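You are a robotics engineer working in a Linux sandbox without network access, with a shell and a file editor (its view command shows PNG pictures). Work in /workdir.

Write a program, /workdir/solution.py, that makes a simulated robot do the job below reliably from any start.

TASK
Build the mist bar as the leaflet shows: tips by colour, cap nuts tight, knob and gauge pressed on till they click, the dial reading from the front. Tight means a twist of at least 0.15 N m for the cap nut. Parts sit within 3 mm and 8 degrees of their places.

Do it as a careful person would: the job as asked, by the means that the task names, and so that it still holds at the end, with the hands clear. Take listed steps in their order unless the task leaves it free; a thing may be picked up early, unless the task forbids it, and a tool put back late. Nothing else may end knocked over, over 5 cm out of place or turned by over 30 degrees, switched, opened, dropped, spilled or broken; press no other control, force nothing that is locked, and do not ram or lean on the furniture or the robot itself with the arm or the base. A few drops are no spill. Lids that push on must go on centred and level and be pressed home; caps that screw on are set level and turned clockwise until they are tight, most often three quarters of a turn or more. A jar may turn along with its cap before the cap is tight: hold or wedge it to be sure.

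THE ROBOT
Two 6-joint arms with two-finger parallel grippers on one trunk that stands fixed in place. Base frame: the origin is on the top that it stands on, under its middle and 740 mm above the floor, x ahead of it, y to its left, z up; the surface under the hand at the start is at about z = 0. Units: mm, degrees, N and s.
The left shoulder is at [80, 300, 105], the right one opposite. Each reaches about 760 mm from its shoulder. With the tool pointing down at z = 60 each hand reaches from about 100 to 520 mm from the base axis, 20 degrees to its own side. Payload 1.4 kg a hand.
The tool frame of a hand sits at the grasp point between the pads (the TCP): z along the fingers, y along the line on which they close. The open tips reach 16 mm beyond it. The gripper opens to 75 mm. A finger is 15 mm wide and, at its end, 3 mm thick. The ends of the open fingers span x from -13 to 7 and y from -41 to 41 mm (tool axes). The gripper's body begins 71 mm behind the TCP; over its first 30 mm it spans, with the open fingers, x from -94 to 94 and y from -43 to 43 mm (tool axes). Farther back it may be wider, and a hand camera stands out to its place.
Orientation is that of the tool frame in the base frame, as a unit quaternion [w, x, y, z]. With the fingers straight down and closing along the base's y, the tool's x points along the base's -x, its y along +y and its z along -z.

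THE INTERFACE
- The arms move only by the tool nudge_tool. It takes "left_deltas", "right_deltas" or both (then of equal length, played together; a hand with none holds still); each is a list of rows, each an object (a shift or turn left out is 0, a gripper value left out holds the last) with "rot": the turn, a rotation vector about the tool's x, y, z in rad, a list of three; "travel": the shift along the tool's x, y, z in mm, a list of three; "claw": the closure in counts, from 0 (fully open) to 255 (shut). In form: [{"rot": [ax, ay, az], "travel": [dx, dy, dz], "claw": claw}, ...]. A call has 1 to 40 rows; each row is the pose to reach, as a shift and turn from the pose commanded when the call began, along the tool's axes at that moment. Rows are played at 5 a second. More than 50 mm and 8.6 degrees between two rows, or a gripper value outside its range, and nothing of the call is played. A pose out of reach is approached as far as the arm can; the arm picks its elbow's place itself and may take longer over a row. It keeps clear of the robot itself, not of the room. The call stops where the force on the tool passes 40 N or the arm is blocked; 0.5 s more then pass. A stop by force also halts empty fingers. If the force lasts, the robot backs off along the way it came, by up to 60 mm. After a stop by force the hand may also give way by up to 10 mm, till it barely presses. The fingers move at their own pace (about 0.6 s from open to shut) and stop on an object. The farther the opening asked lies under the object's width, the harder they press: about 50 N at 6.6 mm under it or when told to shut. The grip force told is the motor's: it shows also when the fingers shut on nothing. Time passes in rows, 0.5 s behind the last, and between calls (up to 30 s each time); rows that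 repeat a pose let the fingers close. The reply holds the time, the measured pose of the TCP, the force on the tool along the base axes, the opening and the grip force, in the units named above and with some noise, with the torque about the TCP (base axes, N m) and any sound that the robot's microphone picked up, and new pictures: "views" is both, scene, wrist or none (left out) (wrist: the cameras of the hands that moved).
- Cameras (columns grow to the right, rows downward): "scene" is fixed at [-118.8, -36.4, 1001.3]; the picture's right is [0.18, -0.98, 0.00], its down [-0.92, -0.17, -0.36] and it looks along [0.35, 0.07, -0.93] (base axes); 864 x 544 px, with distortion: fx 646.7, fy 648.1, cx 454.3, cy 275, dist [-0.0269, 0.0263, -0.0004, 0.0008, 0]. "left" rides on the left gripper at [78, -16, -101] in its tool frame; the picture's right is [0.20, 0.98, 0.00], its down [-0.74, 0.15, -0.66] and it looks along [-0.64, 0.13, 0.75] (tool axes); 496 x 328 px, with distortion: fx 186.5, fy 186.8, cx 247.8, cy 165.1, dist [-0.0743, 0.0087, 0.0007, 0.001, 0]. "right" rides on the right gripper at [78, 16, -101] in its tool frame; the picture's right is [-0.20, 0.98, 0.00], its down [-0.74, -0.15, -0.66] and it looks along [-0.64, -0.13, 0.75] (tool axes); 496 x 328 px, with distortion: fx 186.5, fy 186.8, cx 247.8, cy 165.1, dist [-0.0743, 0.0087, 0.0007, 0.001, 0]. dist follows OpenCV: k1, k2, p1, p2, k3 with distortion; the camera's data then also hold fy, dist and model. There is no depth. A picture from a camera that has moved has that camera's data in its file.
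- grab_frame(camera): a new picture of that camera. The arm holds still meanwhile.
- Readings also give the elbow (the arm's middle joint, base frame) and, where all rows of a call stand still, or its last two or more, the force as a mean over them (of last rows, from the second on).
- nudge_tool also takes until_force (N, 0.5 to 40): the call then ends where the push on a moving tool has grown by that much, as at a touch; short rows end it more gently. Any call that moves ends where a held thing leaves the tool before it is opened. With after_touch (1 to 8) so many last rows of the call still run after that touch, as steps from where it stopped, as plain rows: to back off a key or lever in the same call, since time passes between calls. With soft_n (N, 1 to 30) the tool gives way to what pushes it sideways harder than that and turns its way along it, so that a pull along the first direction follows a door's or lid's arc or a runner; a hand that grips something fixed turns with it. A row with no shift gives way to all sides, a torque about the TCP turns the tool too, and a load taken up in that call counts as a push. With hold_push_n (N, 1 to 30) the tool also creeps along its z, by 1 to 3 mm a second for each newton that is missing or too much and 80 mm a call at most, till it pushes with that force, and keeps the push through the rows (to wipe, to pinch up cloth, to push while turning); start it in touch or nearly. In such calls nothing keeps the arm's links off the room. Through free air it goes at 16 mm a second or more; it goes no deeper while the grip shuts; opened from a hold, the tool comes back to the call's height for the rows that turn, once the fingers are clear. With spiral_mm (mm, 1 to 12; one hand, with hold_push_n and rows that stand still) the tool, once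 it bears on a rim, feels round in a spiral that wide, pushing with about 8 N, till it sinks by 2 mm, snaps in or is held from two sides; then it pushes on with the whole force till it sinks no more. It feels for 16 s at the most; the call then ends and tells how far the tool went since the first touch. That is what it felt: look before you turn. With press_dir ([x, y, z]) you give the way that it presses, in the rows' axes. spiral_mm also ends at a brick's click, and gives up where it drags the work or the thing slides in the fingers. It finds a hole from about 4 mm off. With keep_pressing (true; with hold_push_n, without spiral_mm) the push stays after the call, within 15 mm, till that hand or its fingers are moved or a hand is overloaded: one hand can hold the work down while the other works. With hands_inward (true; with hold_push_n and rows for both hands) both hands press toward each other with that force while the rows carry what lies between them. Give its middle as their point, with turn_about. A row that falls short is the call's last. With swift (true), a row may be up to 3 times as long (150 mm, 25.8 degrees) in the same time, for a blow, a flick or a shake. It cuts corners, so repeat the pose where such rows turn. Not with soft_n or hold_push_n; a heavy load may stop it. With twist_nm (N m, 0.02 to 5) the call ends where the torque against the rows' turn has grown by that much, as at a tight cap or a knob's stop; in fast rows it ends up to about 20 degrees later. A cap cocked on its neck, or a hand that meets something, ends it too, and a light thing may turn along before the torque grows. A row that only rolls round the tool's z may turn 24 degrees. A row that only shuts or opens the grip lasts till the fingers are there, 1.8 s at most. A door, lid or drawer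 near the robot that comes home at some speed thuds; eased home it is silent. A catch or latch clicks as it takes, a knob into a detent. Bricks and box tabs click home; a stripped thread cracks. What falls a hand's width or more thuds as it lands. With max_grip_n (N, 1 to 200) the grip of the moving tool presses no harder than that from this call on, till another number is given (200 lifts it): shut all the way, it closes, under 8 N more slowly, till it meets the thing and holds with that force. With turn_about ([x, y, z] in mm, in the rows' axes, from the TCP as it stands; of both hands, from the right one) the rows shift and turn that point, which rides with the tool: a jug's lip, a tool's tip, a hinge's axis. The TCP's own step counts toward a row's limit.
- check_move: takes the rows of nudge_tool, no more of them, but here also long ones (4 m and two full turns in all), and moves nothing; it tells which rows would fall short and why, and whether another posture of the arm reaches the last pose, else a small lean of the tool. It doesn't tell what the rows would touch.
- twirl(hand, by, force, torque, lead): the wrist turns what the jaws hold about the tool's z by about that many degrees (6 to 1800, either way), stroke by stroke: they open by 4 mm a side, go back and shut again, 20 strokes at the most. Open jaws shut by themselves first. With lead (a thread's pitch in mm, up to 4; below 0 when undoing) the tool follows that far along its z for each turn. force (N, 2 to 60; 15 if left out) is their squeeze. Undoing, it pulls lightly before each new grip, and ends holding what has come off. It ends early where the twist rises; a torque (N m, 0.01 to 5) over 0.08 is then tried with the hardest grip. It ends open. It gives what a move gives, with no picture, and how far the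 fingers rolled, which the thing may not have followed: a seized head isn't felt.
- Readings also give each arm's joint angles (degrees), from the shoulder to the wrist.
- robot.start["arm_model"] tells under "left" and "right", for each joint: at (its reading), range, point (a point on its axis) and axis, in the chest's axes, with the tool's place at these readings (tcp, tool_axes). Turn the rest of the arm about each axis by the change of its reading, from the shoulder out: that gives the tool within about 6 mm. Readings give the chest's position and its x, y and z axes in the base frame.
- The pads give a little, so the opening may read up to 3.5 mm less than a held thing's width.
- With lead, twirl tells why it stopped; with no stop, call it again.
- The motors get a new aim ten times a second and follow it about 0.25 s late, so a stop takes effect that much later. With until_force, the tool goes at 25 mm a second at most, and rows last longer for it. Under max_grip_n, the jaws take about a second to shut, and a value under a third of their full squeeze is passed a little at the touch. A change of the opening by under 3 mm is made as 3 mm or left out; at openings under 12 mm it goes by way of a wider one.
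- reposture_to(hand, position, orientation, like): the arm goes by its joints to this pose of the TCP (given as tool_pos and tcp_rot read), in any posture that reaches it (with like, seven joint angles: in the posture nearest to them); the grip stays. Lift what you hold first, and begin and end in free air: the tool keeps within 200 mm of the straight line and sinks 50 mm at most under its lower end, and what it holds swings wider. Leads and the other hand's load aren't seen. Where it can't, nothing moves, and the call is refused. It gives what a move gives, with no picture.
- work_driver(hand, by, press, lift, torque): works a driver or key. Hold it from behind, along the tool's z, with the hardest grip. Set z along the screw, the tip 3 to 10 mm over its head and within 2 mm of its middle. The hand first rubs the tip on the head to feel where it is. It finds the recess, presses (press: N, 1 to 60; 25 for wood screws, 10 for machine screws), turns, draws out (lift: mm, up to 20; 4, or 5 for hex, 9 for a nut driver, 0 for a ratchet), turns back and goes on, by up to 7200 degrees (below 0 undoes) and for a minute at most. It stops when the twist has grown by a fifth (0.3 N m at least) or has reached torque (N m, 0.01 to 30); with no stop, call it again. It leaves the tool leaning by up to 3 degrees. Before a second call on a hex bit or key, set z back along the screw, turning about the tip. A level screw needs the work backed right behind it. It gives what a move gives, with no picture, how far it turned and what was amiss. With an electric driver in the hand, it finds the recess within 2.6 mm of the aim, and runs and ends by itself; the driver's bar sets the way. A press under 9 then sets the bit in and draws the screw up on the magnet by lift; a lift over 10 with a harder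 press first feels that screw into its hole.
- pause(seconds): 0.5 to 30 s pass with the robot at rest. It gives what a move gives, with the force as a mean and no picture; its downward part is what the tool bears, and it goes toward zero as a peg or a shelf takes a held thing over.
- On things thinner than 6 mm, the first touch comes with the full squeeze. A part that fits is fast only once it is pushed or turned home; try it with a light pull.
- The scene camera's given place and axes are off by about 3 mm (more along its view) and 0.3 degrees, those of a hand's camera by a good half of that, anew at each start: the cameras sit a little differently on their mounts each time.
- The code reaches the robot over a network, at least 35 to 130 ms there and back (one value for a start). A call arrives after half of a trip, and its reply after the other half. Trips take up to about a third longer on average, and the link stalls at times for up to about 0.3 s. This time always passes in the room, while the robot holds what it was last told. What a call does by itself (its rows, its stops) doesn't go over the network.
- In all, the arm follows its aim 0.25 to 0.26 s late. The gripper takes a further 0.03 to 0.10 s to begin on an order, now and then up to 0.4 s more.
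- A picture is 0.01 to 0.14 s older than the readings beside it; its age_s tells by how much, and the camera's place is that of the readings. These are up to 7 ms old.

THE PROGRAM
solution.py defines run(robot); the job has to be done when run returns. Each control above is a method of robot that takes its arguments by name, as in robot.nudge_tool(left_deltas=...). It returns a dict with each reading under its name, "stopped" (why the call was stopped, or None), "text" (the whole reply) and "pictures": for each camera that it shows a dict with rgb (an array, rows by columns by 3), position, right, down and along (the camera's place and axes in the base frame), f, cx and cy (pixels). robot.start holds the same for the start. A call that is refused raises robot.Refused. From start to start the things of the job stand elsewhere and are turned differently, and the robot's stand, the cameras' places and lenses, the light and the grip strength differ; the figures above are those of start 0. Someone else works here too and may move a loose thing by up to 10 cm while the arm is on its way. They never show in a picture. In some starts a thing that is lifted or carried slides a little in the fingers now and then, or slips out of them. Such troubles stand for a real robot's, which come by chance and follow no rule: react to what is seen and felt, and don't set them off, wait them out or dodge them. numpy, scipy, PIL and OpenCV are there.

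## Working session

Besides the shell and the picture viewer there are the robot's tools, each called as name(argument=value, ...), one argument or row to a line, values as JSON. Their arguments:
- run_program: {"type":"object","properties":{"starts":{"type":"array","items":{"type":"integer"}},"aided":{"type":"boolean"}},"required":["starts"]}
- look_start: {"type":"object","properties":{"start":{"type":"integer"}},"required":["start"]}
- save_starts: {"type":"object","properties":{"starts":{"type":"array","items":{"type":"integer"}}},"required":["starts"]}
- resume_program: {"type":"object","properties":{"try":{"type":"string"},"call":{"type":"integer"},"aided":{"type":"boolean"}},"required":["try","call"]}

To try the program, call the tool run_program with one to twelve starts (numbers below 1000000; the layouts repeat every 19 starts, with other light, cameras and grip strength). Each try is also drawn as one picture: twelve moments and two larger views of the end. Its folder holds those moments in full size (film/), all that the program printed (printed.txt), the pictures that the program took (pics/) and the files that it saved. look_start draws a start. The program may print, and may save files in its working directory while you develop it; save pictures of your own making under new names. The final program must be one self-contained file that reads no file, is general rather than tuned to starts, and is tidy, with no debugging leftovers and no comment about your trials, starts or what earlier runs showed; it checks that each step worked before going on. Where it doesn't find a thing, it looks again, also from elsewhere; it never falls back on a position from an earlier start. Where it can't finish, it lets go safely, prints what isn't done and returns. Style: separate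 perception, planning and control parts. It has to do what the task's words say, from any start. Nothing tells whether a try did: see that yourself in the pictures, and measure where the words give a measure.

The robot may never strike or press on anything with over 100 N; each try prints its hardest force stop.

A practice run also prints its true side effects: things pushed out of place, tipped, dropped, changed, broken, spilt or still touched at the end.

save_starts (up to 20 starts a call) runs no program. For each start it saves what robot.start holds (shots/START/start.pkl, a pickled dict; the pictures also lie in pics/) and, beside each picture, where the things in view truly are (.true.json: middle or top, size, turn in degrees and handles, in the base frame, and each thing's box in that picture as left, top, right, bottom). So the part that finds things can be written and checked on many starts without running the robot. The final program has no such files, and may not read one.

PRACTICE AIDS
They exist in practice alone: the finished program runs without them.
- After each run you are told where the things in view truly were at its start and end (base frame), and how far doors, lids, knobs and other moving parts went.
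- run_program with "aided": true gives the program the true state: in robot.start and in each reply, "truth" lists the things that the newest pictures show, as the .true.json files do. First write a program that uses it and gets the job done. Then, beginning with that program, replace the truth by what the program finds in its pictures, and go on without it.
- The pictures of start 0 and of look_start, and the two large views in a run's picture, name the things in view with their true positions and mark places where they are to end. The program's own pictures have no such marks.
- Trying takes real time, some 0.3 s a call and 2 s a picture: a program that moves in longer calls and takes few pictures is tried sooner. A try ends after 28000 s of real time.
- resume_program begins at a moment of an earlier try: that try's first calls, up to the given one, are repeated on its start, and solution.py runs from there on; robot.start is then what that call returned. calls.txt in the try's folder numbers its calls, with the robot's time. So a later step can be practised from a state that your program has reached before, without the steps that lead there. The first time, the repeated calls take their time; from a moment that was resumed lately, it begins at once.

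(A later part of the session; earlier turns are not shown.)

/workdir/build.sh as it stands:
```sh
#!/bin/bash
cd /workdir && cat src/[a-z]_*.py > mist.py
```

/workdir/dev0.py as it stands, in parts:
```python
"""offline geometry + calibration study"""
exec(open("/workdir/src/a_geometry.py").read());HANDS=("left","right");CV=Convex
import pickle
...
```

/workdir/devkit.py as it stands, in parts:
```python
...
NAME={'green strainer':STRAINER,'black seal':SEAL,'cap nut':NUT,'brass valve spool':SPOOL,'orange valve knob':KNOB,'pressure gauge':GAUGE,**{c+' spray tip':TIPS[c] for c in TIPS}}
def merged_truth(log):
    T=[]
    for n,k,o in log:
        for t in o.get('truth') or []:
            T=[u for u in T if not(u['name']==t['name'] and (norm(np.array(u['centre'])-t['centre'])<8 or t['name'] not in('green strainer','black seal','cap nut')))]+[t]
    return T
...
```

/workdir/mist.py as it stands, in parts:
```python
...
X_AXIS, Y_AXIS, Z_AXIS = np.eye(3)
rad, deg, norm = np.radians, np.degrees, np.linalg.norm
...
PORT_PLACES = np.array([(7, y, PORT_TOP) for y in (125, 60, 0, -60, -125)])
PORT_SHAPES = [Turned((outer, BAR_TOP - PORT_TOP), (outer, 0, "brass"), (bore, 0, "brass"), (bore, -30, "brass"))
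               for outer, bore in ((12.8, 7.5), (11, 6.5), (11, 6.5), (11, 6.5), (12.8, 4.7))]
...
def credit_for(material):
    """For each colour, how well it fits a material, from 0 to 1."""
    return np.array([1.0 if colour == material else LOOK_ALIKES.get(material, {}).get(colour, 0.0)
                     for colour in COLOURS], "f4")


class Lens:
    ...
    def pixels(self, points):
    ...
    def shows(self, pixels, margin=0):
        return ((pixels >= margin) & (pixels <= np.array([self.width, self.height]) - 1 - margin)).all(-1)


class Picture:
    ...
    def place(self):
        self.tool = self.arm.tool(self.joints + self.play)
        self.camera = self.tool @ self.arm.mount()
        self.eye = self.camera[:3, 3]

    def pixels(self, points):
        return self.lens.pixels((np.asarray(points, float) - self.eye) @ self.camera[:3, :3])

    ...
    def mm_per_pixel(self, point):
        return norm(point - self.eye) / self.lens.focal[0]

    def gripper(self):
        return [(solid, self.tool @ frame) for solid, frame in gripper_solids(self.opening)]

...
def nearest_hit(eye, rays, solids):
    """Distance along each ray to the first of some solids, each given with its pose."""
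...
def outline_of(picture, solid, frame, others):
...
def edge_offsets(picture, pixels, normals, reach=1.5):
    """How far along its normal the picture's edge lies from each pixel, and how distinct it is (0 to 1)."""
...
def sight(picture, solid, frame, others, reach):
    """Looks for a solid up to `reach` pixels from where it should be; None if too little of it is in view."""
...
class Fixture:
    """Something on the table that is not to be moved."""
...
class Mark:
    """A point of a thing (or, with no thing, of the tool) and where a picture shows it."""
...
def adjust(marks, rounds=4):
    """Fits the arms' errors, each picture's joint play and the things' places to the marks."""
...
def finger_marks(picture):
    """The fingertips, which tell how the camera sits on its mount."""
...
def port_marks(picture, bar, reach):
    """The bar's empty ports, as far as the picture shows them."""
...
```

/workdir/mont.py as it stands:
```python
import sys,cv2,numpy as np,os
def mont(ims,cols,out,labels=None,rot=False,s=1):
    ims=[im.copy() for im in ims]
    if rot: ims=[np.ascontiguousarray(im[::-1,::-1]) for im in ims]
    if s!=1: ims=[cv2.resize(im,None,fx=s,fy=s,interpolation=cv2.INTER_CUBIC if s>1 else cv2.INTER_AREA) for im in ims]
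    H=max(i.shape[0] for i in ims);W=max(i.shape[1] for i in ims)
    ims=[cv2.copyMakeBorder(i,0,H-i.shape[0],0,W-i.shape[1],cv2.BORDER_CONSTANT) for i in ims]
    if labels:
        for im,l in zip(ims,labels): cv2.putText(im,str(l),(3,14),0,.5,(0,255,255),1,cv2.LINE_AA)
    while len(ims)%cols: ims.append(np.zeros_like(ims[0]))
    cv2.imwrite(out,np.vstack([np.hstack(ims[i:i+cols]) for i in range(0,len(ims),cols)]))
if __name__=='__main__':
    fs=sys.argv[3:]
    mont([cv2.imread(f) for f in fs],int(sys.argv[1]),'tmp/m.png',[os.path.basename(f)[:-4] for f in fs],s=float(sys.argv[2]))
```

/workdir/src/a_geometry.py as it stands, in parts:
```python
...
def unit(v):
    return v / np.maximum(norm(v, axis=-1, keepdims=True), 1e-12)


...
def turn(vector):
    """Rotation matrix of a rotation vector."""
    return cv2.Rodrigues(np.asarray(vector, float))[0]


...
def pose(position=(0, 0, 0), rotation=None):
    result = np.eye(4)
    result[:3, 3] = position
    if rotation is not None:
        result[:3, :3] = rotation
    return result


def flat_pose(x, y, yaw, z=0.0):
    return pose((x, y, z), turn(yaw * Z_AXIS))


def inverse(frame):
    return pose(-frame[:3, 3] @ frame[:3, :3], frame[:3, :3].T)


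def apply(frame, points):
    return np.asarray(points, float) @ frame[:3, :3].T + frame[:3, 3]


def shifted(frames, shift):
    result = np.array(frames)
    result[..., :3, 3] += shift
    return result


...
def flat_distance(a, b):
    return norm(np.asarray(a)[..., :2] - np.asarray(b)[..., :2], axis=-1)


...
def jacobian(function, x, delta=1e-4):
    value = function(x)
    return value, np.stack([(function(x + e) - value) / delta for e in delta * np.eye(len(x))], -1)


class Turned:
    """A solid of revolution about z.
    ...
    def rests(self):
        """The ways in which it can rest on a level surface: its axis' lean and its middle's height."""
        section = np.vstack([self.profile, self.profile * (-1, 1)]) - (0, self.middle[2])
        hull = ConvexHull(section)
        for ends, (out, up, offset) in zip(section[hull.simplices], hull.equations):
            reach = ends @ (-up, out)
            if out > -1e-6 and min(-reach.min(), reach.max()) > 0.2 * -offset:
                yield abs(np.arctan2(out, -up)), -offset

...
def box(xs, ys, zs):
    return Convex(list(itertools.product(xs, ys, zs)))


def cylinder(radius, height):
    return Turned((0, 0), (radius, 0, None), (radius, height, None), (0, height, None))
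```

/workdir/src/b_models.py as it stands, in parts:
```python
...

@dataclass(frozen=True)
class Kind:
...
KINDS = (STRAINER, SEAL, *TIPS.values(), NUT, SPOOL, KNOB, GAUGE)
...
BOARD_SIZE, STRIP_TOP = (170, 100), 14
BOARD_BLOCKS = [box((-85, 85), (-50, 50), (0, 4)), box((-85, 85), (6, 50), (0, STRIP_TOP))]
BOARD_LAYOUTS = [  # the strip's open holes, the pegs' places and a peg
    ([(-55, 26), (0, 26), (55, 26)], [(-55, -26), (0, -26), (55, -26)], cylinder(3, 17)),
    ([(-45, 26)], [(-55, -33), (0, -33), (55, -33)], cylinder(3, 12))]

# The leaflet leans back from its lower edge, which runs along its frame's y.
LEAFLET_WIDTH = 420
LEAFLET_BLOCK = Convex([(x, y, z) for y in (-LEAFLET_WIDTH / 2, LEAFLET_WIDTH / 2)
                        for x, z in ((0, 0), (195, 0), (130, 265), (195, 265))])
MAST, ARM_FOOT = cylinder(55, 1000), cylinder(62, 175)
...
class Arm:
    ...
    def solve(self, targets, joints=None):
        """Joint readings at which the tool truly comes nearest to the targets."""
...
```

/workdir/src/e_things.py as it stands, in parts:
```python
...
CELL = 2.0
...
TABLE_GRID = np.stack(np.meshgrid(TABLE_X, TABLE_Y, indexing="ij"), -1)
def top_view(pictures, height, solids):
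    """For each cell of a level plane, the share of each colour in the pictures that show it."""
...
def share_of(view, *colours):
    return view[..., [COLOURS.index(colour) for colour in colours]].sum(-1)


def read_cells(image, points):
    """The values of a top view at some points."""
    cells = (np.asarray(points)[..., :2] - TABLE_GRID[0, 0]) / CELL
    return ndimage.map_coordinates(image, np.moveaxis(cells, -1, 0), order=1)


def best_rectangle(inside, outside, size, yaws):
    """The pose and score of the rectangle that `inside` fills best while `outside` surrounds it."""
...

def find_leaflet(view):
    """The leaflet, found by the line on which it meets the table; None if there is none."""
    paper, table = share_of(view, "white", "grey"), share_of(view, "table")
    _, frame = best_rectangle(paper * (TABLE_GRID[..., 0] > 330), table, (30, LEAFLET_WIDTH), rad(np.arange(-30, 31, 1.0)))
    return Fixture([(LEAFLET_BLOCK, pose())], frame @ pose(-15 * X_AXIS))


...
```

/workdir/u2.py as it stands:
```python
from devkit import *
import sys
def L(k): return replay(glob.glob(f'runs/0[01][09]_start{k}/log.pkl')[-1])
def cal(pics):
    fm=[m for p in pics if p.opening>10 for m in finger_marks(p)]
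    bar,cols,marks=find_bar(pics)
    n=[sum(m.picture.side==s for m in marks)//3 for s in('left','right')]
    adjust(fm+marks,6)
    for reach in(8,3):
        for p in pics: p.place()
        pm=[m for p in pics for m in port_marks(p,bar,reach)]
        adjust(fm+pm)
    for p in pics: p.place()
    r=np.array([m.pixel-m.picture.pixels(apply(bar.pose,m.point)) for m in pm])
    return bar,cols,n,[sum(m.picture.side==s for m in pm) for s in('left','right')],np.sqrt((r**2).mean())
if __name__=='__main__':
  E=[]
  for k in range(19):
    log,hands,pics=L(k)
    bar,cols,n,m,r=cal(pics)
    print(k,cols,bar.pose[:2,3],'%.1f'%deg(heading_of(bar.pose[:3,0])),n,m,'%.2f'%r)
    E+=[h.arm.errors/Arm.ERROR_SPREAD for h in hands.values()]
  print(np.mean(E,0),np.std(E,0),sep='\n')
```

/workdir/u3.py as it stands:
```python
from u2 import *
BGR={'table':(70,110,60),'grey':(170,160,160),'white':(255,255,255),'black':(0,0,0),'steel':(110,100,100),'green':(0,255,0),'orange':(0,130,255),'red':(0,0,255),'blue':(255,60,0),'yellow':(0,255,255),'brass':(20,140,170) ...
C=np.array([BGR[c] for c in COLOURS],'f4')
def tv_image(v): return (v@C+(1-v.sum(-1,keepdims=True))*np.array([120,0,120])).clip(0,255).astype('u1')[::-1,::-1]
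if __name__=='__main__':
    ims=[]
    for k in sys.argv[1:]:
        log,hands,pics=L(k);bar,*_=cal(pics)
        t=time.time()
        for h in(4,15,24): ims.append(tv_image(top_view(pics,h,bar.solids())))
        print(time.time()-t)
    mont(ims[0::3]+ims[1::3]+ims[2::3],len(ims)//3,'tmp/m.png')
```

View /workdir/tmp/m.png

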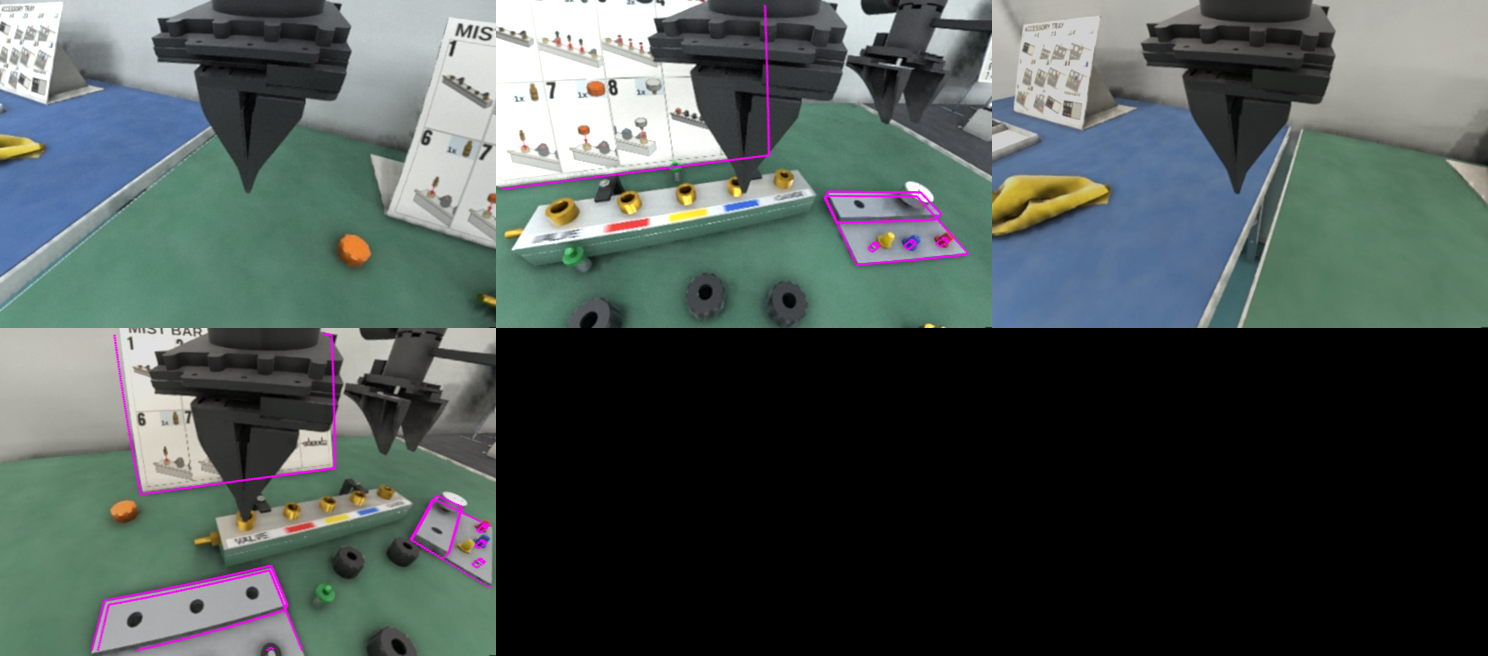

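```bash
cd /workdir; python - <<'E'
p='src/e_things.py';s=open(p).read()
a=s.index('def find_leaflet')
s=s[:a]+'''def find_leaflet(low_view):
    """The leaflet, by the line on which it meets the table; None if there is none."""
    paper = share_of(low_view, "white", "grey") * (TABLE_GRID[..., 0] > 330)
    score, frame = best_rectangle(paper, share_of(low_view, "table"), (30, LEAFLET_WIDTH), rad(np.arange(-30, 31)))
    return Fixture([(LEAFLET_BLOCK, pose())], frame @ pose(-12 * X_AXIS)) if score > 0.5 else None


def find_boards(low_view, strip_view):
    """The boards, from top views at the heights of their plates and of their strips."""
    grey, table = (share_of(low_view + strip_view, *colours) / 2 for colours in (("grey", "white"), ("table",)))
    holed = 1 - cv2.blur(share_of(strip_view, "grey", "white"), (3, 3))
    boards = []
    for _ in BOARD_LAYOUTS:
        score, frame = best_rectangle(grey, table, BOARD_SIZE, rad(np.arange(0, 180, 2)))
        if score < 0.6:
            break
        grey[flat_distance(TABLE_GRID, frame[:3, 3]) < 90] = 0
        choices = itertools.product((frame, frame @ flat_pose(0, 0, np.pi)), BOARD_LAYOUTS)
        frame, (_, pegs, peg) = max(choices, key=lambda choice: read_cells(holed, apply(choice[0], choice[1][0])).mean())
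        boards.append(Fixture([(block, pose()) for block in BOARD_BLOCKS] + [(peg, pose(at)) for at in pegs], frame))
    return boards


@dataclass(eq=False)
class Part:
    kind: Kind
    pose: np.ndarray
    score: float = 0.0

    @property
    def middle(self):
        return apply(self.pose, self.kind.shape.middle)

    @property
    def axis(self):
        return self.pose[:3, 2]

    def solids(self):
        return [(self.kind.shape, self.pose)]


FAIR_SCORE, GOOD_SCORE = 0.7, 0.95   # of sightings
POINTING_ERROR = 0.5                 # pixels by which a calibrated picture may be off


def nearest_views(pictures, point, solids, count):
    """The pictures with the closest clear view of a point."""
    def clear(picture):
        way = point - picture.eye
        return (picture.lens.shows(picture.pixels(point), 8)
                and nearest_hit(picture.eye, unit(way)[None], solids + picture.gripper())[0] > norm(way) - 15)
    return list(itertools.islice(filter(clear, sorted(pictures, key=lambda picture: norm(picture.eye - point))), count))


def triangulate(sightings, point, spread):
    """The point that fits the sightings best, if it lies about `spread` from the one given."""
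    normal, pull = np.diag(np.array(spread, float) ** -2), np.zeros(3)
    for seen in sightings:
        pixel, slopes = jacobian(seen.picture.pixels, point)
        weight = np.linalg.inv(np.linalg.inv(seen.precision) + POINTING_ERROR ** 2 * np.eye(2))
        normal, pull = normal + slopes.T @ weight @ slopes, pull + slopes.T @ weight @ (seen.pixel - pixel)
    return point + np.linalg.solve(normal, pull)


def located(part, views, solids, reach):
    """The part, shifted by up to `reach` mm along the table to where the pictures show it, and scored there."""
    def sightings(frame, reach):
        found = [sight(view, part.kind.shape, frame, solids + view.gripper(),
                       int(np.ceil(reach / view.mm_per_pixel(part.middle)))) for view in views]
        return [seen for seen in found if seen]
    fair = [seen for seen in sightings(part.pose, reach) if seen.score > FAIR_SCORE]
    if not fair:
        return Part(part.kind, part.pose)
    frame = shifted(part.pose, triangulate(fair, part.middle, (30, 30, 0.01)) - part.middle)
    scores = sorted((seen.score for seen in sightings(frame, 0.5)), reverse=True)
    return Part(part.kind, frame, float(np.mean(scores[:max(2, len(scores) - 1)] or 0)))


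def support_height(point, solids):
    """The height of the highest surface at a point of the table."""
    return max(0.0, 100 - nearest_hit(np.r_[point[:2], 100], -Z_AXIS[None], solids)[0])


def poses_at(kind, point, solids):
    """The poses in which a part may rest with its colour at a point of the table."""
    shape, support = kind.shape, support_height(point, solids)
    coloured = [band for band, material in enumerate(shape.materials) if material == kind.colour]
    along = np.mean(shape.profile[coloured, 1]) - shape.middle[2]
    for lean, height in shape.rests():
        upright = abs(np.sin(lean)) < 0.1
        floors = {support, *kind.stands_at} if lean < 0.1 and support else {support}
        for floor, yaw in itertools.product(floors, rad([0] if upright else np.arange(0, 360, 24))):
            rotation = turn(yaw * Z_AXIS) @ turn(lean * Y_AXIS)
            middle = np.r_[point[:2] - along * rotation[:2, 2], floor + height]
            yield pose(middle - rotation @ shape.middle, rotation)


def examine(kind, point, pictures, solids):
    """The best reading of the pictures as a part of this kind near a point."""
    views = nearest_views(pictures, point, solids, 5)
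    guesses = [located(Part(kind, frame), views[:2], solids, 6) for frame in poses_at(kind, point, solids)]
    guesses = sorted(guesses, key=lambda part: -part.score)[:3]
    return max((located(part, views, solids, 3) for part in guesses), key=lambda part: part.score + 0.04 * part.axis[2])


def colour_spots(kind, views):
    """Points where the top views show a spot of the kind's colour, the most distinct first."""
    size = 2 * int(kind.shape.radius / CELL / 1.5) + 1
    shares = [views[height] @ credit_for(kind.colour) ** 3 for height in views]
    contrast = np.array([cv2.blur(share, (size, size)) - cv2.blur(share, (3 * size,) * 2) for share in shares])
    best = contrast.max(0)
    rows, columns = np.nonzero((best == ndimage.maximum_filter(best, size + 2)) & (best > 0.2))
    heights = np.array(list(views))[contrast[:, rows, columns].argmax(0)]
    return np.c_[TABLE_GRID[rows, columns], heights][np.argsort(-best[rows, columns])]


def find_parts(kind, count, views, pictures, solids, allowed):
    """Up to `count` parts of a kind, at points that are `allowed`."""
    found = []
    for point in itertools.islice(filter(allowed, colour_spots(kind, views)), 6 + 3 * count):
        if all(flat_distance(point, part.middle) > 1.5 * kind.shape.radius for part in found):
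            found.append(examine(kind, point, pictures, solids))
            found = sorted((part for part in found if part.score > FAIR_SCORE), key=lambda part: -part.score)
            if DEBUG: continue
            if len(found) >= count and found[count - 1].score > GOOD_SCORE:
                break
    return found if DEBUG else found[:count]
DEBUG=True
'''
open(p,'w').write(s)
p='src/b_models.py';s=open(p).read()
s=s.replace('''    ([(-55, 26), (0, 26), (55, 26)], [(-55, -26), (0, -26), (55, -26)], cylinder(3, 17)),
    ([(-45, 26)], [(-55, -33), (0, -33), (55, -33)], cylinder(3, 12))]''','''    ([(x, 26, 0) for x in (-55, 0, 55)], [(x, -26, 0) for x in (-55, 0, 55)], cylinder(3, 17)),
    ([(-45, 26, 0)], [(x, -33, 0) for x in (-55, 0, 55)], cylinder(3, 12))]''')
open(p,'w').write(s)
E
./build.sh; cat > u6.py <<'E'
from u3 import *
for k in map(int,sys.argv[1:]):
    log,hands,pics=L(k);bar,*_=cal(pics);T=merged_truth(log)
    t0=time.time();S=bar.solids()+[(MAST,pose())]+[(ARM_FOOT,pose(h.arm.base)) for h in hands.values()]
    V={3:top_view(pics,3,S)};lf=find_leaflet(V[3]);S+=lf.solids()
    for h in(14,24,40): V[h]=top_view(pics,h,S)
    for b in find_boards(V[3],V[14]): S+=b.solids()[:2]
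    ok=lambda p:abs(p[1]-bar.pose[1,3])<560 and 40<p[0]<580
    print('start',k,'%.1f'%(time.time()-t0))
    for kd in KINDS:
        t0=time.time();F=find_parts(kd,kd.count,V,pics,S,ok);out=[]
        tr=[t for t in T if NAME.get(t['name']) is kd]
        for i,f in enumerate(F):
            t=min(tr,key=lambda t:norm(f.middle-t['centre']));e=f.middle-t['centre']
            lean=deg(np.arccos(f.axis[2].clip(-1,1)))
            out.append(('%.2f (%.1f %.1f %.1f)'%(f.score,*e)+(' L%.0f/%d'%(lean,t['tilt']) if lean>5 or t['tilt'] else '')) if norm(e)<12 else 'FALSE %.2f@%d,%d,%d L%.0f'%(f.score,*f.middle,lean))
        print('  ',kd.name,'%.0fs'%(time.time()-t0),' | '.join(out), 'MISSING' if len(F)<kd.count else '')
E
OMP_NUM_THREADS=1 python u6.py 0 4 > tmp/a.txt & OMP_NUM_THREADS=1 python u6.py 11 15 > tmp/b.txt; wait; cat tmp/a.txt tmp/b.txt
```

```text
start 0 7.7
   strainer 2s 1.44 (-1.2 0.7 -0.0) | 1.12 (-1.7 0.9 -0.0) | 0.99 (-1.8 2.3 -0.1) L82/83 
   seal 4s 1.53 (-1.4 1.6 0.0) | 1.49 (-1.5 1.5 0.0) | FALSE 1.28@326,-192,13 L0 | FALSE 1.09@175,115,13 L0 | FALSE 1.04@161,62,13 L0 | FALSE 1.03@188,167,13 L0 | FALSE 0.98@420,121,2 L0 | FALSE 0.88@91,351,8 L90 | FALSE 0.75@91,-358,8 L90 
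   red tip 1s 1.53 (-1.6 0.6 -0.0) 
   yellow tip 4s 1.49 (-2.2 0.4 -0.0) | FALSE 1.41@381,104,38 L104 | FALSE 1.35@375,-18,38 L104 | FALSE 1.24@378,164,38 L104 | FALSE 1.07@375,-85,51 L104 | FALSE 0.98@188,-138,9 L0 | FALSE 0.74@371,211,33 L0 
   blue tip 1s 1.50 (-1.6 0.9 -0.0) 
   cap nut 5s 1.46 (-1.3 1.5 -0.5) | 1.36 (-1.3 0.7 -0.5) | 1.33 (-1.0 1.5 -0.5) | FALSE 1.11@83,251,12 L180 | FALSE 0.86@412,141,15 L90 | FALSE 0.73@76,-235,12 L0 
   spool 6s 1.48 (-0.8 0.7 -0.0) | FALSE 0.99@371,208,18 L0 | FALSE 0.97@371,-81,51 L90 | FALSE 0.93@270,-187,18 L0 | FALSE 0.92@372,-18,51 L90 | FALSE 0.91@371,173,50 L0 | FALSE 0.87@358,38,51 L90 | FALSE 0.85@359,97,63 L0 | FALSE 0.72@371,227,18 L0 
   knob 1s 1.72 (-2.6 -0.2 -0.0) 
   gauge 8s 1.83 (-2.4 0.7 -0.0) | FALSE 1.29@497,82,14 L54 | FALSE 1.23@498,-94,15 L54 | FALSE 1.21@493,39,15 L54 | FALSE 1.20@497,-45,14 L54 | FALSE 1.12@488,288,25 L54 | FALSE 1.08@368,71,22 L0 | FALSE 1.04@370,12,22 L0 | FALSE 0.96@357,-54,22 L0 
start 4 7.2
   strainer 1s 1.40 (-0.6 -0.1 -0.0) | 1.25 (-1.1 0.5 0.0) | 1.23 (-1.3 -0.4 0.0) 
   seal 4s 1.74 (-0.6 -1.0 -0.0) | 1.68 (-0.8 -0.2 -0.0) | 1.56 (-0.7 -0.6 -8.0) | FALSE 1.26@283,-221,13 L0 | FALSE 1.14@419,-160,8 L90 | FALSE 0.95@282,195,13 L0 | FALSE 0.94@285,138,13 L0 | FALSE 0.83@89,-240,8 L90 | FALSE 0.82@282,83,22 L90 | FALSE 0.82@385,34,47 L0 
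   red tip 1s 1.60 (-2.6 1.0 -0.0) 
   yellow tip 4s 1.47 (-1.1 -1.2 -4.0) | FALSE 1.11@375,62,51 L104 | FALSE 1.03@373,-119,41 L0 | FALSE 0.97@365,-61,51 L104 | FALSE 0.97@183,-228,9 L0 | FALSE 0.90@365,0,51 L104 | FALSE 0.77@375,-126,51 L104 | FALSE 0.75@171,-226,8 L0 
   blue tip 1s 1.48 (-1.9 0.8 -0.0) | FALSE 0.71@348,-126,38 L104 
   cap nut 5s 1.49 (-1.0 -0.2 -0.5) | 1.39 (-1.2 0.4 -0.5) | 1.36 (-1.0 -0.4 -0.5) | FALSE 1.11@413,-160,15 L90 | FALSE 1.02@82,-250,12 L0 | FALSE 0.97@43,-17,15 L90 | FALSE 0.95@414,47,15 L90 | FALSE 0.84@85,-367,15 L90 
   spool 5s FALSE 1.05@378,-182,38 L90 | 0.97 (3.3 -1.0 -0.0) L90/90 | 0.96 (-1.7 -1.2 -0.0) L90/90 | FALSE 0.93@372,62,51 L90 | FALSE 0.82@365,-190,51 L90 | FALSE 0.81@370,120,18 L0 | FALSE 0.80@373,-61,51 L90 | FALSE 0.79@370,-3,51 L90 | FALSE 0.71@369,115,31 L90 
   knob 1s 1.73 (-1.1 -0.4 -0.0) 
   gauge 7s 1.79 (-2.8 -1.4 -0.0) | FALSE 1.33@513,-251,14 L54 | FALSE 1.31@518,-39,14 L54 | FALSE 1.25@518,-154,14 L54 | FALSE 1.20@517,42,15 L54 | FALSE 1.14@369,-32,22 L0 | FALSE 1.09@518,88,14 L54 | FALSE 1.07@516,-68,14 L54 | FALSE 1.00@358,35,22 L0 
start 11 7.6
   strainer 2s 1.33 (-1.6 -0.5 -0.0) | 1.22 (-1.2 0.3 0.0) | 1.07 (-3.0 -0.4 -0.0) 
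   seal 4s 1.64 (-1.4 0.1 -0.0) | 1.63 (-1.8 -0.2 -0.0) | 1.51 (-0.9 2.2 -8.0) | FALSE 1.29@167,174,13 L0 | FALSE 1.05@292,509,13 L0 | FALSE 0.95@294,455,13 L0 | FALSE 0.85@87,248,8 L90 | FALSE 0.74@216,324,1 L0 | FALSE 0.72@296,399,22 L90 
   red tip 1s 1.39 (-2.2 -0.4 0.0) | 0.80 (3.9 4.5 0.0) L180/0 
   yellow tip 4s 1.37 (-1.6 0.0 0.0) | FALSE 1.08@283,-40,9 L180 | FALSE 0.97@374,179,51 L104 | FALSE 0.96@373,111,51 L104 | FALSE 0.92@373,240,53 L0 | FALSE 0.87@378,300,51 L104 
   blue tip 1s 1.36 (-2.4 0.0 0.0) | 0.86 (-0.8 -3.1 0.0) L180/0 
   cap nut 5s 1.39 (-0.9 0.7 -0.5) | 1.35 (-1.7 0.2 -0.5) | 1.33 (-1.3 0.8 -0.5) | FALSE 1.13@82,-251,12 L180 | FALSE 0.93@82,240,15 L90 
   spool 5s 1.39 (-1.6 0.1 -0.0) | FALSE 0.98@371,112,51 L90 | FALSE 0.91@118,205,19 L0 | FALSE 0.74@369,180,51 L90 | FALSE 0.73@368,423,18 L0 | FALSE 0.71@372,305,51 L90 | FALSE 0.71@362,242,51 L90 
   knob 0s 1.65 (-3.5 -1.5 -0.0) 
   gauge 6s 1.70 (-1.2 0.2 0.0) | FALSE 1.29@522,162,14 L54 | FALSE 1.21@486,472,14 L54 | FALSE 1.18@484,538,14 L54 | FALSE 1.13@504,321,14 L54 | FALSE 1.12@498,382,16 L54 | FALSE 1.04@371,269,22 L0 | FALSE 1.04@370,210,22 L0 | FALSE 1.03@359,140,22 L0 
start 15 6.8
   strainer 1s 1.34 (-1.2 -0.3 -0.0) | 1.23 (-0.7 -0.3 0.0) | 1.22 (-0.5 -0.5 0.0) 
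   seal 4s 1.69 (-1.0 -0.9 -0.0) | 1.67 (-0.6 -0.8 -0.0) | FALSE 1.35@422,-109,8 L90 | FALSE 1.26@252,-202,13 L0 | FALSE 0.98@283,189,13 L0 | FALSE 0.96@88,245,8 L90 | FALSE 0.94@282,133,13 L0 | FALSE 0.93@282,243,13 L0 | FALSE 0.77@91,355,8 L90 | FALSE 0.72@417,93,8 L90 
   red tip 1s 1.50 (-1.0 -2.0 -4.0) | 1.30 (-1.2 -5.2 -4.0) 
   yellow tip 4s 1.53 (-0.7 -0.5 -0.0) | FALSE 1.50@376,113,38 L104 | FALSE 1.07@366,-68,51 L104 | FALSE 0.96@158,131,9 L0 | FALSE 0.96@366,50,51 L104 | FALSE 0.91@366,-3,51 L104 
   blue tip 1s 1.46 (0.0 -1.1 -0.0) | 0.84 (-0.5 6.3 -0.0) L180/0 
   cap nut 5s 1.31 (-0.9 -0.7 -0.5) | 1.31 (-1.1 -0.6 -0.5) | 1.30 (-0.0 -1.0 -0.5) | FALSE 1.11@83,215,15 L90 | FALSE 1.06@411,-112,15 L90 | FALSE 0.99@37,-21,15 L90 | FALSE 0.97@64,-378,15 L90 | FALSE 0.85@84,369,15 L90 | FALSE 0.76@414,96,15 L90 
   spool 4s 1.50 (-1.3 -0.8 -0.0) | FALSE 1.15@175,-67,18 L0 | FALSE 0.89@374,-11,51 L90 | FALSE 0.83@373,-72,51 L90 | FALSE 0.82@374,158,18 L0 | FALSE 0.81@371,49,51 L90 | FALSE 0.78@368,172,31 L90 
   knob 1s 1.68 (-1.7 -0.5 -0.0) 
   gauge 7s 1.61 (-0.2 0.2 -0.0) | FALSE 1.19@518,-11,15 L54 | FALSE 1.18@527,-44,16 L54 | FALSE 1.18@536,-91,15 L54 | FALSE 1.11@489,196,16 L54 | FALSE 1.03@501,123,19 L54 | FALSE 0.99@503,69,21 L54 | FALSE 0.93@477,239,14 L54 | FALSE 0.88@357,86,22 L0 
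```

```bash
cd /workdir; cat > u7.py <<'E'
from u3 import *
from collections import defaultdict
R=defaultdict(list)
for k in range(19):
    log,hands,pics=L(k);bar,*_=cal(pics);T=merged_truth(log);S=bar.solids()
    for t in T:
        kd=NAME.get(t['name'])
        if not kd or t['tilt']: continue
        F=pose((*t['centre'][:2],t['foot_top_z'][0]));mid=apply(F,kd.shape.middle)
        ss=[sight(p,kd.shape,F,S+p.gripper(),4) for p in nearest_views(pics,mid,S,8)];ss=[s for s in ss if s and s.score>1.0]
        if len(ss)>=5:
            d=np.array([unit(mid-s.picture.eye) for s in ss])
            if np.linalg.eigvalsh(len(d)*np.eye(3)-d.T@d)[0]>.8:
                R[kd.name].append(np.r_[triangulate(ss,mid,(30,30,30))-mid,np.mean([s.score for s in ss])])
for n,r in R.items(): print(n,len(r),np.median(r,0),np.std(r,0))
E
OMP_NUM_THREADS=1 python u7.py
```

```text
strainer 42 [-1.28 -0.45 -0.53  1.26] [0.69 0.8  2.06 0.07]
seal 47 [-1.26 -0.09 -1.08  1.56] [0.63 0.76 0.93 0.06]
red tip 11 [-2.53 -0.02 -2.04  1.47] [0.95 0.91 1.38 0.05]
yellow tip 12 [-1.66  0.01 -0.46  1.4 ] [0.58 0.56 1.13 0.08]
blue tip 9 [-2.   -0.28 -2.4   1.42] [0.45 0.71 0.85 0.04]
spool 11 [-1.4  -0.21 -0.62  1.39] [0.74 0.63 1.17 0.05]
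cap nut 50 [-1.48 -0.38 -0.51  1.41] [0.64 0.86 0.57 0.04]
knob 18 [-1.23 -0.17 -2.18  1.69] [0.53 0.5  1.17 0.03]
gauge 14 [-2.53  0.14 -2.36  1.66] [0.72 0.88 0.56 0.06]
```

```bash
cd /workdir; cat > u7.py <<'E'
from u3 import *
from collections import defaultdict
R=defaultdict(list);E=[]
for k in map(int,sys.argv[1:]):
    log,hands,pics=L(k);bar,*_=cal(pics);T=merged_truth(log);S=bar.solids()
    fm=[m for p in pics if p.opening>10 for m in finger_marks(p)]
    parts=[Part(NAME[t['name']],pose((*t['centre'][:2],t['foot_top_z'][0]))) for t in T if t['name'] in NAME and not t['tilt']]
    tr={p:p.middle for p in parts}
    for reach in(4,2):
        M=[]
        for P in parts:
            oth=[s for q in parts if q is not P for s in q.solids()]
            ss=[sight(p,P.kind.shape,P.pose,S+oth+p.gripper(),reach) for p in nearest_views(pics,P.middle,S,10) if norm(p.eye-P.middle)<400]
            M+=[Mark(P,P.kind.shape.middle,s.picture,s.pixel,s.precision) for s in ss if s and s.score>1.1 and s.share>.8]
        adjust(fm+M)
        for p in pics: p.place()
    E+=[h.arm.errors/Arm.ERROR_SPREAD for h in hands.values()]
    def tri(name,ms,mid,true):
        if len(ms)>=5:
            d=np.array([unit(mid-s.picture.eye) for s in ms])
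            if np.linalg.eigvalsh(len(d)*np.eye(3)-d.T@d)[0]>.8: R[name].append(triangulate(ms,mid,(30,30,30))-true)
    for P in parts: tri(P.kind.name,[m for m in M if m.thing is P],P.middle,tr[P])
    pm=[m for p in pics for m in port_marks(p,bar,4)]
    B=pose((round((bar.pose[0,3]-20)/50)*50+20,round((bar.pose[1,3]-40)/50)*50+40,0))
    for i in range(5):
        pt=PORT_PLACES[i]+PORT_SHAPES[i].middle;tri('port%d'%i,[m for m in pm if norm(m.point-pt)<1],apply(bar.pose,pt),apply(B,pt))
for n,r in sorted(R.items()): print(n,len(r),np.median(r,0),np.std(r,0))
print(np.mean(E,0),np.std(E,0),sep='\n')
E
OMP_NUM_THREADS=1 python u7.py $(seq 0 18)
```

```text
blue tip 5 [-1.36 -0.87 -0.34] [0.11 0.7  0.09]
cap nut 52 [-1.41 -0.41  0.16] [0.51 0.77 0.26]
gauge 7 [-1.56 -0.92 -0.09] [0.76 0.74 0.18]
knob 13 [-1.02  0.21 -0.04] [0.52 0.45 0.31]
port0 19 [-0.74  0.29  2.22] [0.54 0.7  0.48]
port1 19 [-0.6  -0.07  1.84] [0.45 0.73 0.39]
port2 19 [-0.49 -0.41  1.67] [0.54 0.75 0.42]
port3 19 [-0.79 -0.85  1.93] [0.51 0.76 0.58]
port4 19 [-0.97 -0.7   2.2 ] [0.67 0.68 0.56]
red tip 4 [-1.47 -0.63  0.02] [0.41 0.63 0.21]
seal 42 [-1.5   0.44 -0.15] [0.4  0.76 0.44]
spool 9 [-1.49  0.12 -0.06] [0.72 0.67 0.43]
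strainer 28 [-1.28 -0.03  0.17] [0.63 0.86 0.55]
yellow tip 9 [-1.43 -0.67  0.04] [0.51 0.37 0.32]
[ 0.5  -0.42  0.04 -0.08  0.05  0.01  0.    0.   -0.28  0.23  0.29  0.32 -0.06 -1.24 -0.13 -0.14 -0.2 ]
[0.56 0.61 0.2  0.63 0.48 1.24 0.21 0.34 0.44 0.9  0.61 0.86 0.74 0.62 0.77 0.47 0.28]
```

```bash
cd /workdir; cat >> devkit.py <<'E'
def rim_fit(items):
    """items: (picture, shape, frame, others); prints dr,dz per rim"""
    from collections import defaultdict
    A=defaultdict(list)
    for p,sh,F,oth in items:
        o=outline_of(p,sh,F,oth)
        if len(o.pixels)<8: continue
        off,w=edge_offsets(p,o.pixels,o.normals,2.0)
        rr=norm(o.points[:,:2],axis=1);rad_=np.c_[unit(o.points[:,:2]),0*rr]
        jr=((p.pixels(apply(F,o.points+.01*rad_))-o.pixels)*o.normals).sum(1)/.01
        jz=((p.pixels(apply(F,o.points+.01*Z_AXIS))-o.pixels)*o.normals).sum(1)/.01
        for i in range(len(rr)):
            m=np.flatnonzero((abs(sh.profile[:,0]-rr[i])<1e-3)&(abs(sh.profile[:,1]-o.points[i,2])<1e-3))
            if len(m): A['rim',*map(float,sh.profile[m[0]])].append((jr[i],jz[i],off[i],w[i]))
            else: A['side',float(round(rr[i])),0].append((jr[i],0,off[i],w[i]))
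    for k,a in sorted(A.items()):
        a=np.array(a);x=np.zeros(2)
        for _ in range(10):
            w=a[:,3]/(1+((a[:,2]-a[:,:2]@x)/.5)**2);N=a[:,:2].T@(w[:,None]*a[:,:2])+.01*np.eye(2);x=np.linalg.solve(N,a[:,:2].T@(w*a[:,2]))
        if len(a)>20: print('   ',k,'n',len(a),'w%.2f'%a[:,3].mean(),'dr,dz',x)
E
cat > u8.py <<'E'
from u3 import *
from collections import defaultdict
I=defaultdict(list)
import mist
for k in (0,2,4,6,12,14,15,16):
    log,hands,pics=L(k);bar,*_=cal(pics);T=merged_truth(log);S=bar.solids()
    fm=[m for p in pics if p.opening>10 for m in finger_marks(p)]
    parts=[Part(NAME[t['name']],pose((*t['centre'][:2],t['foot_top_z'][0]))) for t in T if t['name'] in NAME and not t['tilt']]
    for reach in(4,2):
        M=[]
        for P in parts:
            oth=[s for q in parts if q is not P for s in q.solids()]
            ss=[sight(p,P.kind.shape,P.pose,S+oth+p.gripper(),reach) for p in nearest_views(pics,P.middle,S,10) if norm(p.eye-P.middle)<400]
            M+=[Mark(P,P.kind.shape.middle,s.picture,s.pixel,s.precision) for s in ss if s and s.score>1.1 and s.share>.8]
        pm=[m for p in pics for m in port_marks(p,bar,4)]
        for m in pm: m.point=m.point+(0,0,1.9)
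        adjust(fm+M+pm)
        for p in pics: p.place()
    for m in M:
        if norm(m.picture.eye-m.thing.middle)<290: I[m.thing.kind.name.split()[-1]].append((m.picture,m.thing.kind.shape,m.thing.pose,S+m.picture.gripper()))
    for i in range(5):
        for p in pics:
            F=bar.pose@pose(PORT_PLACES[i]+(0,0,1.7))
            if norm(p.eye-F[:3,3])<260 and p.lens.shows(p.pixels(F[:3,3])): I['port%d'%(i if i in(0,4) else 1)].append((p,PORT_SHAPES[i],F,p.gripper()))
for n,it in I.items(): print(n,len(it));rim_fit(it)
E
OMP_NUM_THREADS=1 python u8.py
```

```text
strainer 78
    ('rim', 3.5, 26.0) n 415 w0.81 dr,dz [-0.24  0.43]
    ('rim', 3.5, 36.0) n 823 w0.90 dr,dz [-0.68 -1.21]
    ('rim', 5.5, 0.0) n 597 w0.47 dr,dz [-0.32  0.91]
    ('rim', 8.5, 22.0) n 990 w0.84 dr,dz [-0.38 -0.68]
    ('rim', 8.5, 26.0) n 1861 w0.84 dr,dz [0.09 0.2 ]
    ('side', 3.0, 0) n 95 w0.80 dr,dz [-0.44  0.  ]
    ('side', 4.0, 0) n 283 w0.77 dr,dz [-0.32  0.  ]
    ('side', 5.0, 0) n 37 w0.51 dr,dz [0.28 0.  ]
    ('side', 6.0, 0) n 385 w0.47 dr,dz [0.23 0.  ]
    ('side', 8.0, 0) n 155 w0.81 dr,dz [0.01 0.  ]
seal 73
    ('rim', 4.0, 0.0) n 375 w0.98 dr,dz [-0.99  4.56]
    ('rim', 4.0, 4.0) n 874 w1.00 dr,dz [-1.   0.9]
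    ('rim', 8.5, 0.0) n 905 w1.00 dr,dz [-0.2  -0.46]
    ('rim', 8.5, 4.0) n 1890 w0.99 dr,dz [ 0.08 -0.55]
    ('side', 8.0, 0) n 144 w1.00 dr,dz [-0.13  0.  ]
tip 74
    ('rim', 3.5, 18.0) n 784 w0.96 dr,dz [0.09 0.36]
    ('rim', 5.5, 15.0) n 1172 w0.74 dr,dz [ 0.08 -0.92]
    ('rim', 6.0, 3.0) n 710 w0.65 dr,dz [-0.37  0.6 ]
    ('rim', 8.5, 0.0) n 900 w1.00 dr,dz [-0.24  0.22]
    ('rim', 8.5, 3.0) n 1534 w1.00 dr,dz [ 0.04 -1.01]
    ('side', 4.0, 0) n 38 w1.00 dr,dz [0.25 0.  ]
    ('side', 6.0, 0) n 360 w0.90 dr,dz [-0.03  0.  ]
    ('side', 8.0, 0) n 140 w1.00 dr,dz [-0.19  0.  ]
spool 22
    ('rim', 4.0, 26.0) n 141 w0.91 dr,dz [-0.62 -0.03]
    ('rim', 4.0, 38.0) n 279 w0.99 dr,dz [-1.06 -0.1 ]
    ('rim', 5.5, 0.0) n 31 w1.00 dr,dz [-0.51  0.13]
    ('rim', 7.0, 3.0) n 241 w0.85 dr,dz [0.01 0.47]
    ('rim', 7.0, 26.0) n 412 w0.99 dr,dz [ 0.06 -0.58]
    ('side', 4.0, 0) n 112 w0.96 dr,dz [-0.34  0.  ]
    ('side', 7.0, 0) n 222 w0.89 dr,dz [-0.32  0.  ]
nut 147
    ('rim', 6.5, 22.0) n 1464 w1.00 dr,dz [-0.88  2.42]
    ('rim', 6.5, 25.0) n 3028 w1.00 dr,dz [-0.85 -0.43]
    ('rim', 11.5, 0.0) n 648 w0.60 dr,dz [ 1.69 -4.3 ]
    ('rim', 15.8, 0.0) n 3285 w0.74 dr,dz [-0.43 -0.44]
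    ('rim', 15.8, 25.0) n 7435 w0.59 dr,dz [-0.32 -0.62]
    ('side', 16.0, 0) n 1624 w0.69 dr,dz [0.06 0.  ]
knob 28
    ('rim', 15.0, 18.0) n 1303 w0.70 dr,dz [ 1.16 -1.03]
    ('rim', 17.0, 0.0) n 609 w0.90 dr,dz [-0.1   0.22]
    ('rim', 17.0, 15.0) n 1377 w0.99 dr,dz [ 0.3  -0.39]
    ('side', 16.0, 0) n 21 w1.00 dr,dz [0.07 0.  ]
    ('side', 17.0, 0) n 170 w1.00 dr,dz [0.24 0.  ]
gauge 25
    ('rim', 19.9, 22.0) n 654 w0.84 dr,dz [-0.3   0.17]
    ('rim', 19.9, 38.0) n 1590 w0.99 dr,dz [-0.21 -0.9 ]
    ('side', 20.0, 0) n 161 w0.90 dr,dz [-0.29  0.  ]
port0 50
    ('rim', 7.5, -30.0) n 530 w0.61 dr,dz [-0.24 -0.43]
    ('rim', 7.5, 0.0) n 1093 w1.00 dr,dz [0.07 0.54]
    ('rim', 12.8, -12.299999999999997) n 896 w0.98 dr,dz [-0.59 -1.19]
    ('rim', 12.8, 0.0) n 1821 w0.93 dr,dz [-0.42  0.19]
    ('side', 13.0, 0) n 345 w0.98 dr,dz [-0.58  0.  ]
port1 157
    ('rim', 6.5, -30.0) n 1580 w0.59 dr,dz [-0.54 -1.66]
    ('rim', 6.5, 0.0) n 3076 w1.00 dr,dz [0.01 0.5 ]
    ('rim', 11.0, -12.299999999999997) n 2629 w1.00 dr,dz [0.   0.03]
    ('rim', 11.0, 0.0) n 5225 w0.89 dr,dz [ 0.12 -0.57]
    ('side', 11.0, 0) n 1188 w1.00 dr,dz [0.01 0.  ]
port4 47
    ('rim', 4.7, -30.0) n 264 w0.61 dr,dz [-0.31 -0.48]
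    ('rim', 4.7, 0.0) n 627 w0.99 dr,dz [0.79 0.62]
    ('rim', 12.8, -12.299999999999997) n 852 w0.97 dr,dz [-0.51 -0.98]
    ('rim', 12.8, 0.0) n 1761 w0.92 dr,dz [-0.47  0.36]
    ('side', 13.0, 0) n 344 w0.96 dr,dz [-0.61  0.  ]
```

```bash
cd /workdir; python - <<'E'
p='src/b_models.py';s=open(p).read()
a=s.index('@dataclass(frozen=True)');b=s.index('# The leaflet leans')
s=s[:a]+'''@dataclass(frozen=True, eq=False)
class Kind:
    """A kind of part. Its frame has z along its axis, from its foot up."""
    name: str
    count: int
    shape: Turned
    colour: str          # the material by which it is found
    grip_height: float   # where the pads take it, from its foot
    grip_depth: float    # how far the fingertips reach beyond that place
    grip_width: float
    grip_force: float


def tip_kind(colour):
    shape = Turned((0, 12), (3.6, 12, colour), (3.6, 0, colour), (8.4, 0, colour), (8.4, 2.5, colour),
                   (5.8, 2.5, colour), (5.6, 14.3, colour), (3.6, 18, colour), (0, 18, colour))
    return Kind(colour + " tip", 1, shape, colour, 9, 4, 11.5, 20)


TIP_COLOURS = ("red", "yellow", "blue")
TIPS = {colour: tip_kind(colour) for colour in TIP_COLOURS}
STRAINER = Kind("strainer", 3, Turned(
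    (0, 0), (5.5, 0, "steel"), (5.5, 22, "steel"), (8.5, 22, "green"), (8.5, 26, "green"),
    (3.1, 26, "green"), (3.1, 35.5, "green"), (0, 35.5, "green")), "green", 24, 4, 17, 20)
SEAL = Kind("seal", 3, Turned(
    (3.5, 0), (8.5, 0, "black"), (8.5, 4, "black"), (3.5, 4, "black"), (3.5, 0, "black")), "black", 2, 3, 17, 12)
NUT = Kind("cap nut", 3, Turned(
    (11.5, 0), (15.7, 0, "black"), (15.7, 24.7, "black"), (6, 24.7, "black"), (6, 22, "black"),
    (11.5, 22, "black"), (11.5, 0, "black")), "black", 17, 7, 32, 30)
SPOOL = Kind("spool", 1, Turned(
    (0, 0), (5.5, 0, "brass"), (6.9, 3, "brass"), (6.9, 25.7, "brass"), (3.3, 25.7, "brass"), (3.3, 38, "brass"),
    (0, 38, "brass")), "brass", 32, 4, 7, 30)
KNOB = Kind("knob", 1, Turned(
    (0, 0), (17, 0, "orange"), (17, 15, "orange"), (16, 17.5, "orange"), (0, 17.5, "orange")), "orange", 11, 6, 34, 45)
GAUGE = Kind("gauge", 1, Turned(
    (0, 0), (5, 0, "brass"), (5, 14, "brass"), (8, 14, "brass"), (8, 22, "brass"), (19.8, 22, "steel"),
    (19.8, 37.5, "steel"), (0, 37.5, "white")), "white", 30, 8, 40, 45)
KINDS = (GAUGE, KNOB, NUT, STRAINER, *TIPS.values(), SPOOL, SEAL)

# The bar's frame lies on the table under its middle, with x away from the robot.
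BAR_TOP, PORT_TOP = 33.0, 46.0
VALVE_PORT, NOZZLE_PORTS, GAUGE_PORT = 0, (1, 2, 3), 4
PORT_PLACES = np.array([(7, y, PORT_TOP) for y in (125, 60, 0, -60, -125)])
PORT_SHAPES = [Turned((outer, BAR_TOP - PORT_TOP), (outer, 0, "brass"), (bore, 0, "brass"), (bore, -30, "brass"))
               for outer, bore in ((12.3, 7.5), (11, 6.5), (11, 6.5), (11, 6.5), (12.3, 5.5))]
PATCH_PLACES = np.array([(-18.5, y, BAR_TOP) for y in (60, 0, -60)])
BAR_BLOCKS = [box((-25, 25), (-160, 160), (0, BAR_TOP)), box((16, 62), (82, 102), (0, 46)),
              box((16, 62), (-102, -82), (0, 46)), box((-9, 9), (160, 195), (0, 25))]


@dataclass(frozen=True)
class BoardLayout:
    """What a board carries. Its x runs along its length, and its raised strip lies at positive y."""
    holes: list   # the open ones in the strip
    pegs: list    # each a solid with its pose
    seats: list   # each a kind and where its foot is when the board holds it


BOARD_SIZE, STRIP_TOP = (170, 100), 14
BOARD_BLOCKS = [(box((-85, 85), (-50, 50), (0, 4)), pose()), (box((-85, 85), (6, 50), (0, STRIP_TOP)), pose())]
BOARD_LAYOUTS = [
    BoardLayout([(x, 26, STRIP_TOP) for x in (-55, 0, 55)], [(cylinder(3, 17), pose((x, -26, 0))) for x in (-55, 0, 55)],
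                [(SEAL, (x, -26, 12)) for x in (-55, 0, 55)]),
    BoardLayout([(-45, 26, STRIP_TOP)], [(cylinder(3, 12), pose((x, -33, 0))) for x in (-55, 0, 55)],
                [(GAUGE, (40, 26, 4))])]

'''+s[b:]
open(p,'w').write(s)
p='src/a_geometry.py';s=open(p).read()
s=s.replace("> 0.2 * -offset","> 0.25 * -offset")
open(p,'w').write(s)
E
cat > u9.py <<'E'
from u3 import *
for k in range(19):
    log,hands,pics=L(k);T=merged_truth(log)
    t=[t for t in T if t['name']=='tip board'][0];F=flat_pose(*t['centre'][:2],rad(t['yaw']))
    print(k,[(t['name'][:3],apply(inverse(F),t['centre']).round().tolist()) for t in T if ('gauge' in t['name'] or 'spray' in t['name']) ],[ (t['yaw']-u['yaw']) for u in T if 'gauge' in u['name']])
E
./build.sh; python u9.py
```

```text
0 [('red', [54.0, -32.0, 13.0]), ('yel', [-37.0, -27.0, 13.0]), ('blu', [-0.0, -32.0, 13.0]), ('pre', [39.0, 28.0, 23.0])] [0.0]
1 [('red', [56.0, -31.0, 13.0]), ('yel', [-186.0, -318.0, 9.0]), ('blu', [0.0, -32.0, 13.0]), ('pre', [41.0, 28.0, 23.0])] [0.0]
2 [('red', [55.0, -32.0, 13.0]), ('yel', [-56.0, -31.0, 13.0]), ('blu', [-0.0, -32.0, 13.0]), ('pre', [40.0, 27.0, 23.0])] [0.0]
3 [('red', [55.0, -32.0, 13.0]), ('yel', [-55.0, -32.0, 13.0]), ('blu', [-1.0, -32.0, 13.0]), ('pre', [40.0, 27.0, 23.0])] [0.0]
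4 [('red', [56.0, -31.0, 13.0]), ('yel', [-37.0, -39.0, 13.0]), ('blu', [0.0, -31.0, 13.0]), ('pre', [40.0, 29.0, 23.0])] [0.0]
5 [('red', [55.0, -32.0, 13.0]), ('yel', [-31.0, -15.0, 13.0]), ('blu', [-0.0, -32.0, 13.0]), ('pre', [40.0, 28.0, 23.0])] [0.0]
6 [('red', [55.0, -32.0, 13.0]), ('yel', [-150.0, -79.0, 9.0]), ('blu', [0.0, -33.0, 13.0]), ('pre', [39.0, 28.0, 23.0])] [0.0]
7 [('red', [55.0, -32.0, 13.0]), ('yel', [-135.0, -225.0, 9.0]), ('blu', [-6.0, -17.0, 13.0]), ('pre', [40.0, 29.0, 23.0])] [0.0]
8 [('red', [55.0, -32.0, 13.0]), ('yel', [-70.0, -48.0, 13.0]), ('blu', [-11.0, -45.0, 13.0]), ('pre', [41.0, 28.0, 23.0])] [0.0]
9 [('red', [41.0, -34.0, 13.0]), ('yel', [-70.0, -25.0, 13.0]), ('blu', [-0.0, -31.0, 13.0]), ('pre', [40.0, 28.0, 23.0])] [0.0]
10 [('red', [54.0, -32.0, 13.0]), ('yel', [-39.0, -14.0, 13.0]), ('blu', [0.0, -32.0, 13.0]), ('pre', [40.0, 28.0, 23.0])] [0.0]
11 [('red', [54.0, -32.0, 13.0]), ('yel', [-55.0, -32.0, 13.0]), ('blu', [12.0, -31.0, 13.0]), ('pre', [40.0, 28.0, 23.0])] [0.0]
12 [('red', [55.0, -32.0, 13.0]), ('yel', [-55.0, -32.0, 13.0]), ('blu', [0.0, -32.0, 13.0]), ('pre', [41.0, 28.0, 23.0])] [0.0]
13 [('red', [55.0, -32.0, 13.0]), ('yel', [-55.0, -32.0, 13.0]), ('blu', [0.0, -32.0, 13.0]), ('pre', [40.0, 28.0, 23.0])] [0.0]
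14 [('red', [55.0, -32.0, 13.0]), ('yel', [-55.0, -32.0, 13.0]), ('blu', [10.0, -17.0, 13.0]), ('pre', [40.0, 27.0, 23.0])] [0.0]
15 [('red', [32.0, -43.0, 13.0]), ('yel', [-136.0, -99.0, 9.0]), ('blu', [-0.0, -32.0, 13.0]), ('pre', [40.0, 28.0, 23.0])] [0.0]
16 [('red', [55.0, -32.0, 13.0]), ('yel', [-152.0, -44.0, 9.0]), ('blu', [18.0, -13.0, 13.0]), ('pre', [40.0, 29.0, 23.0])] [0.0]
17 [('red', [55.0, -32.0, 13.0]), ('yel', [-70.0, -31.0, 13.0]), ('blu', [0.0, -32.0, 13.0]), ('pre', [40.0, 28.0, 23.0])] [0.0]
18 [('red', [32.0, -44.0, 13.0]), ('yel', [-54.0, -32.0, 13.0]), ('blu', [0.0, -33.0, 13.0]), ('pre', [40.0, 27.0, 23.0])] [0.0]
```

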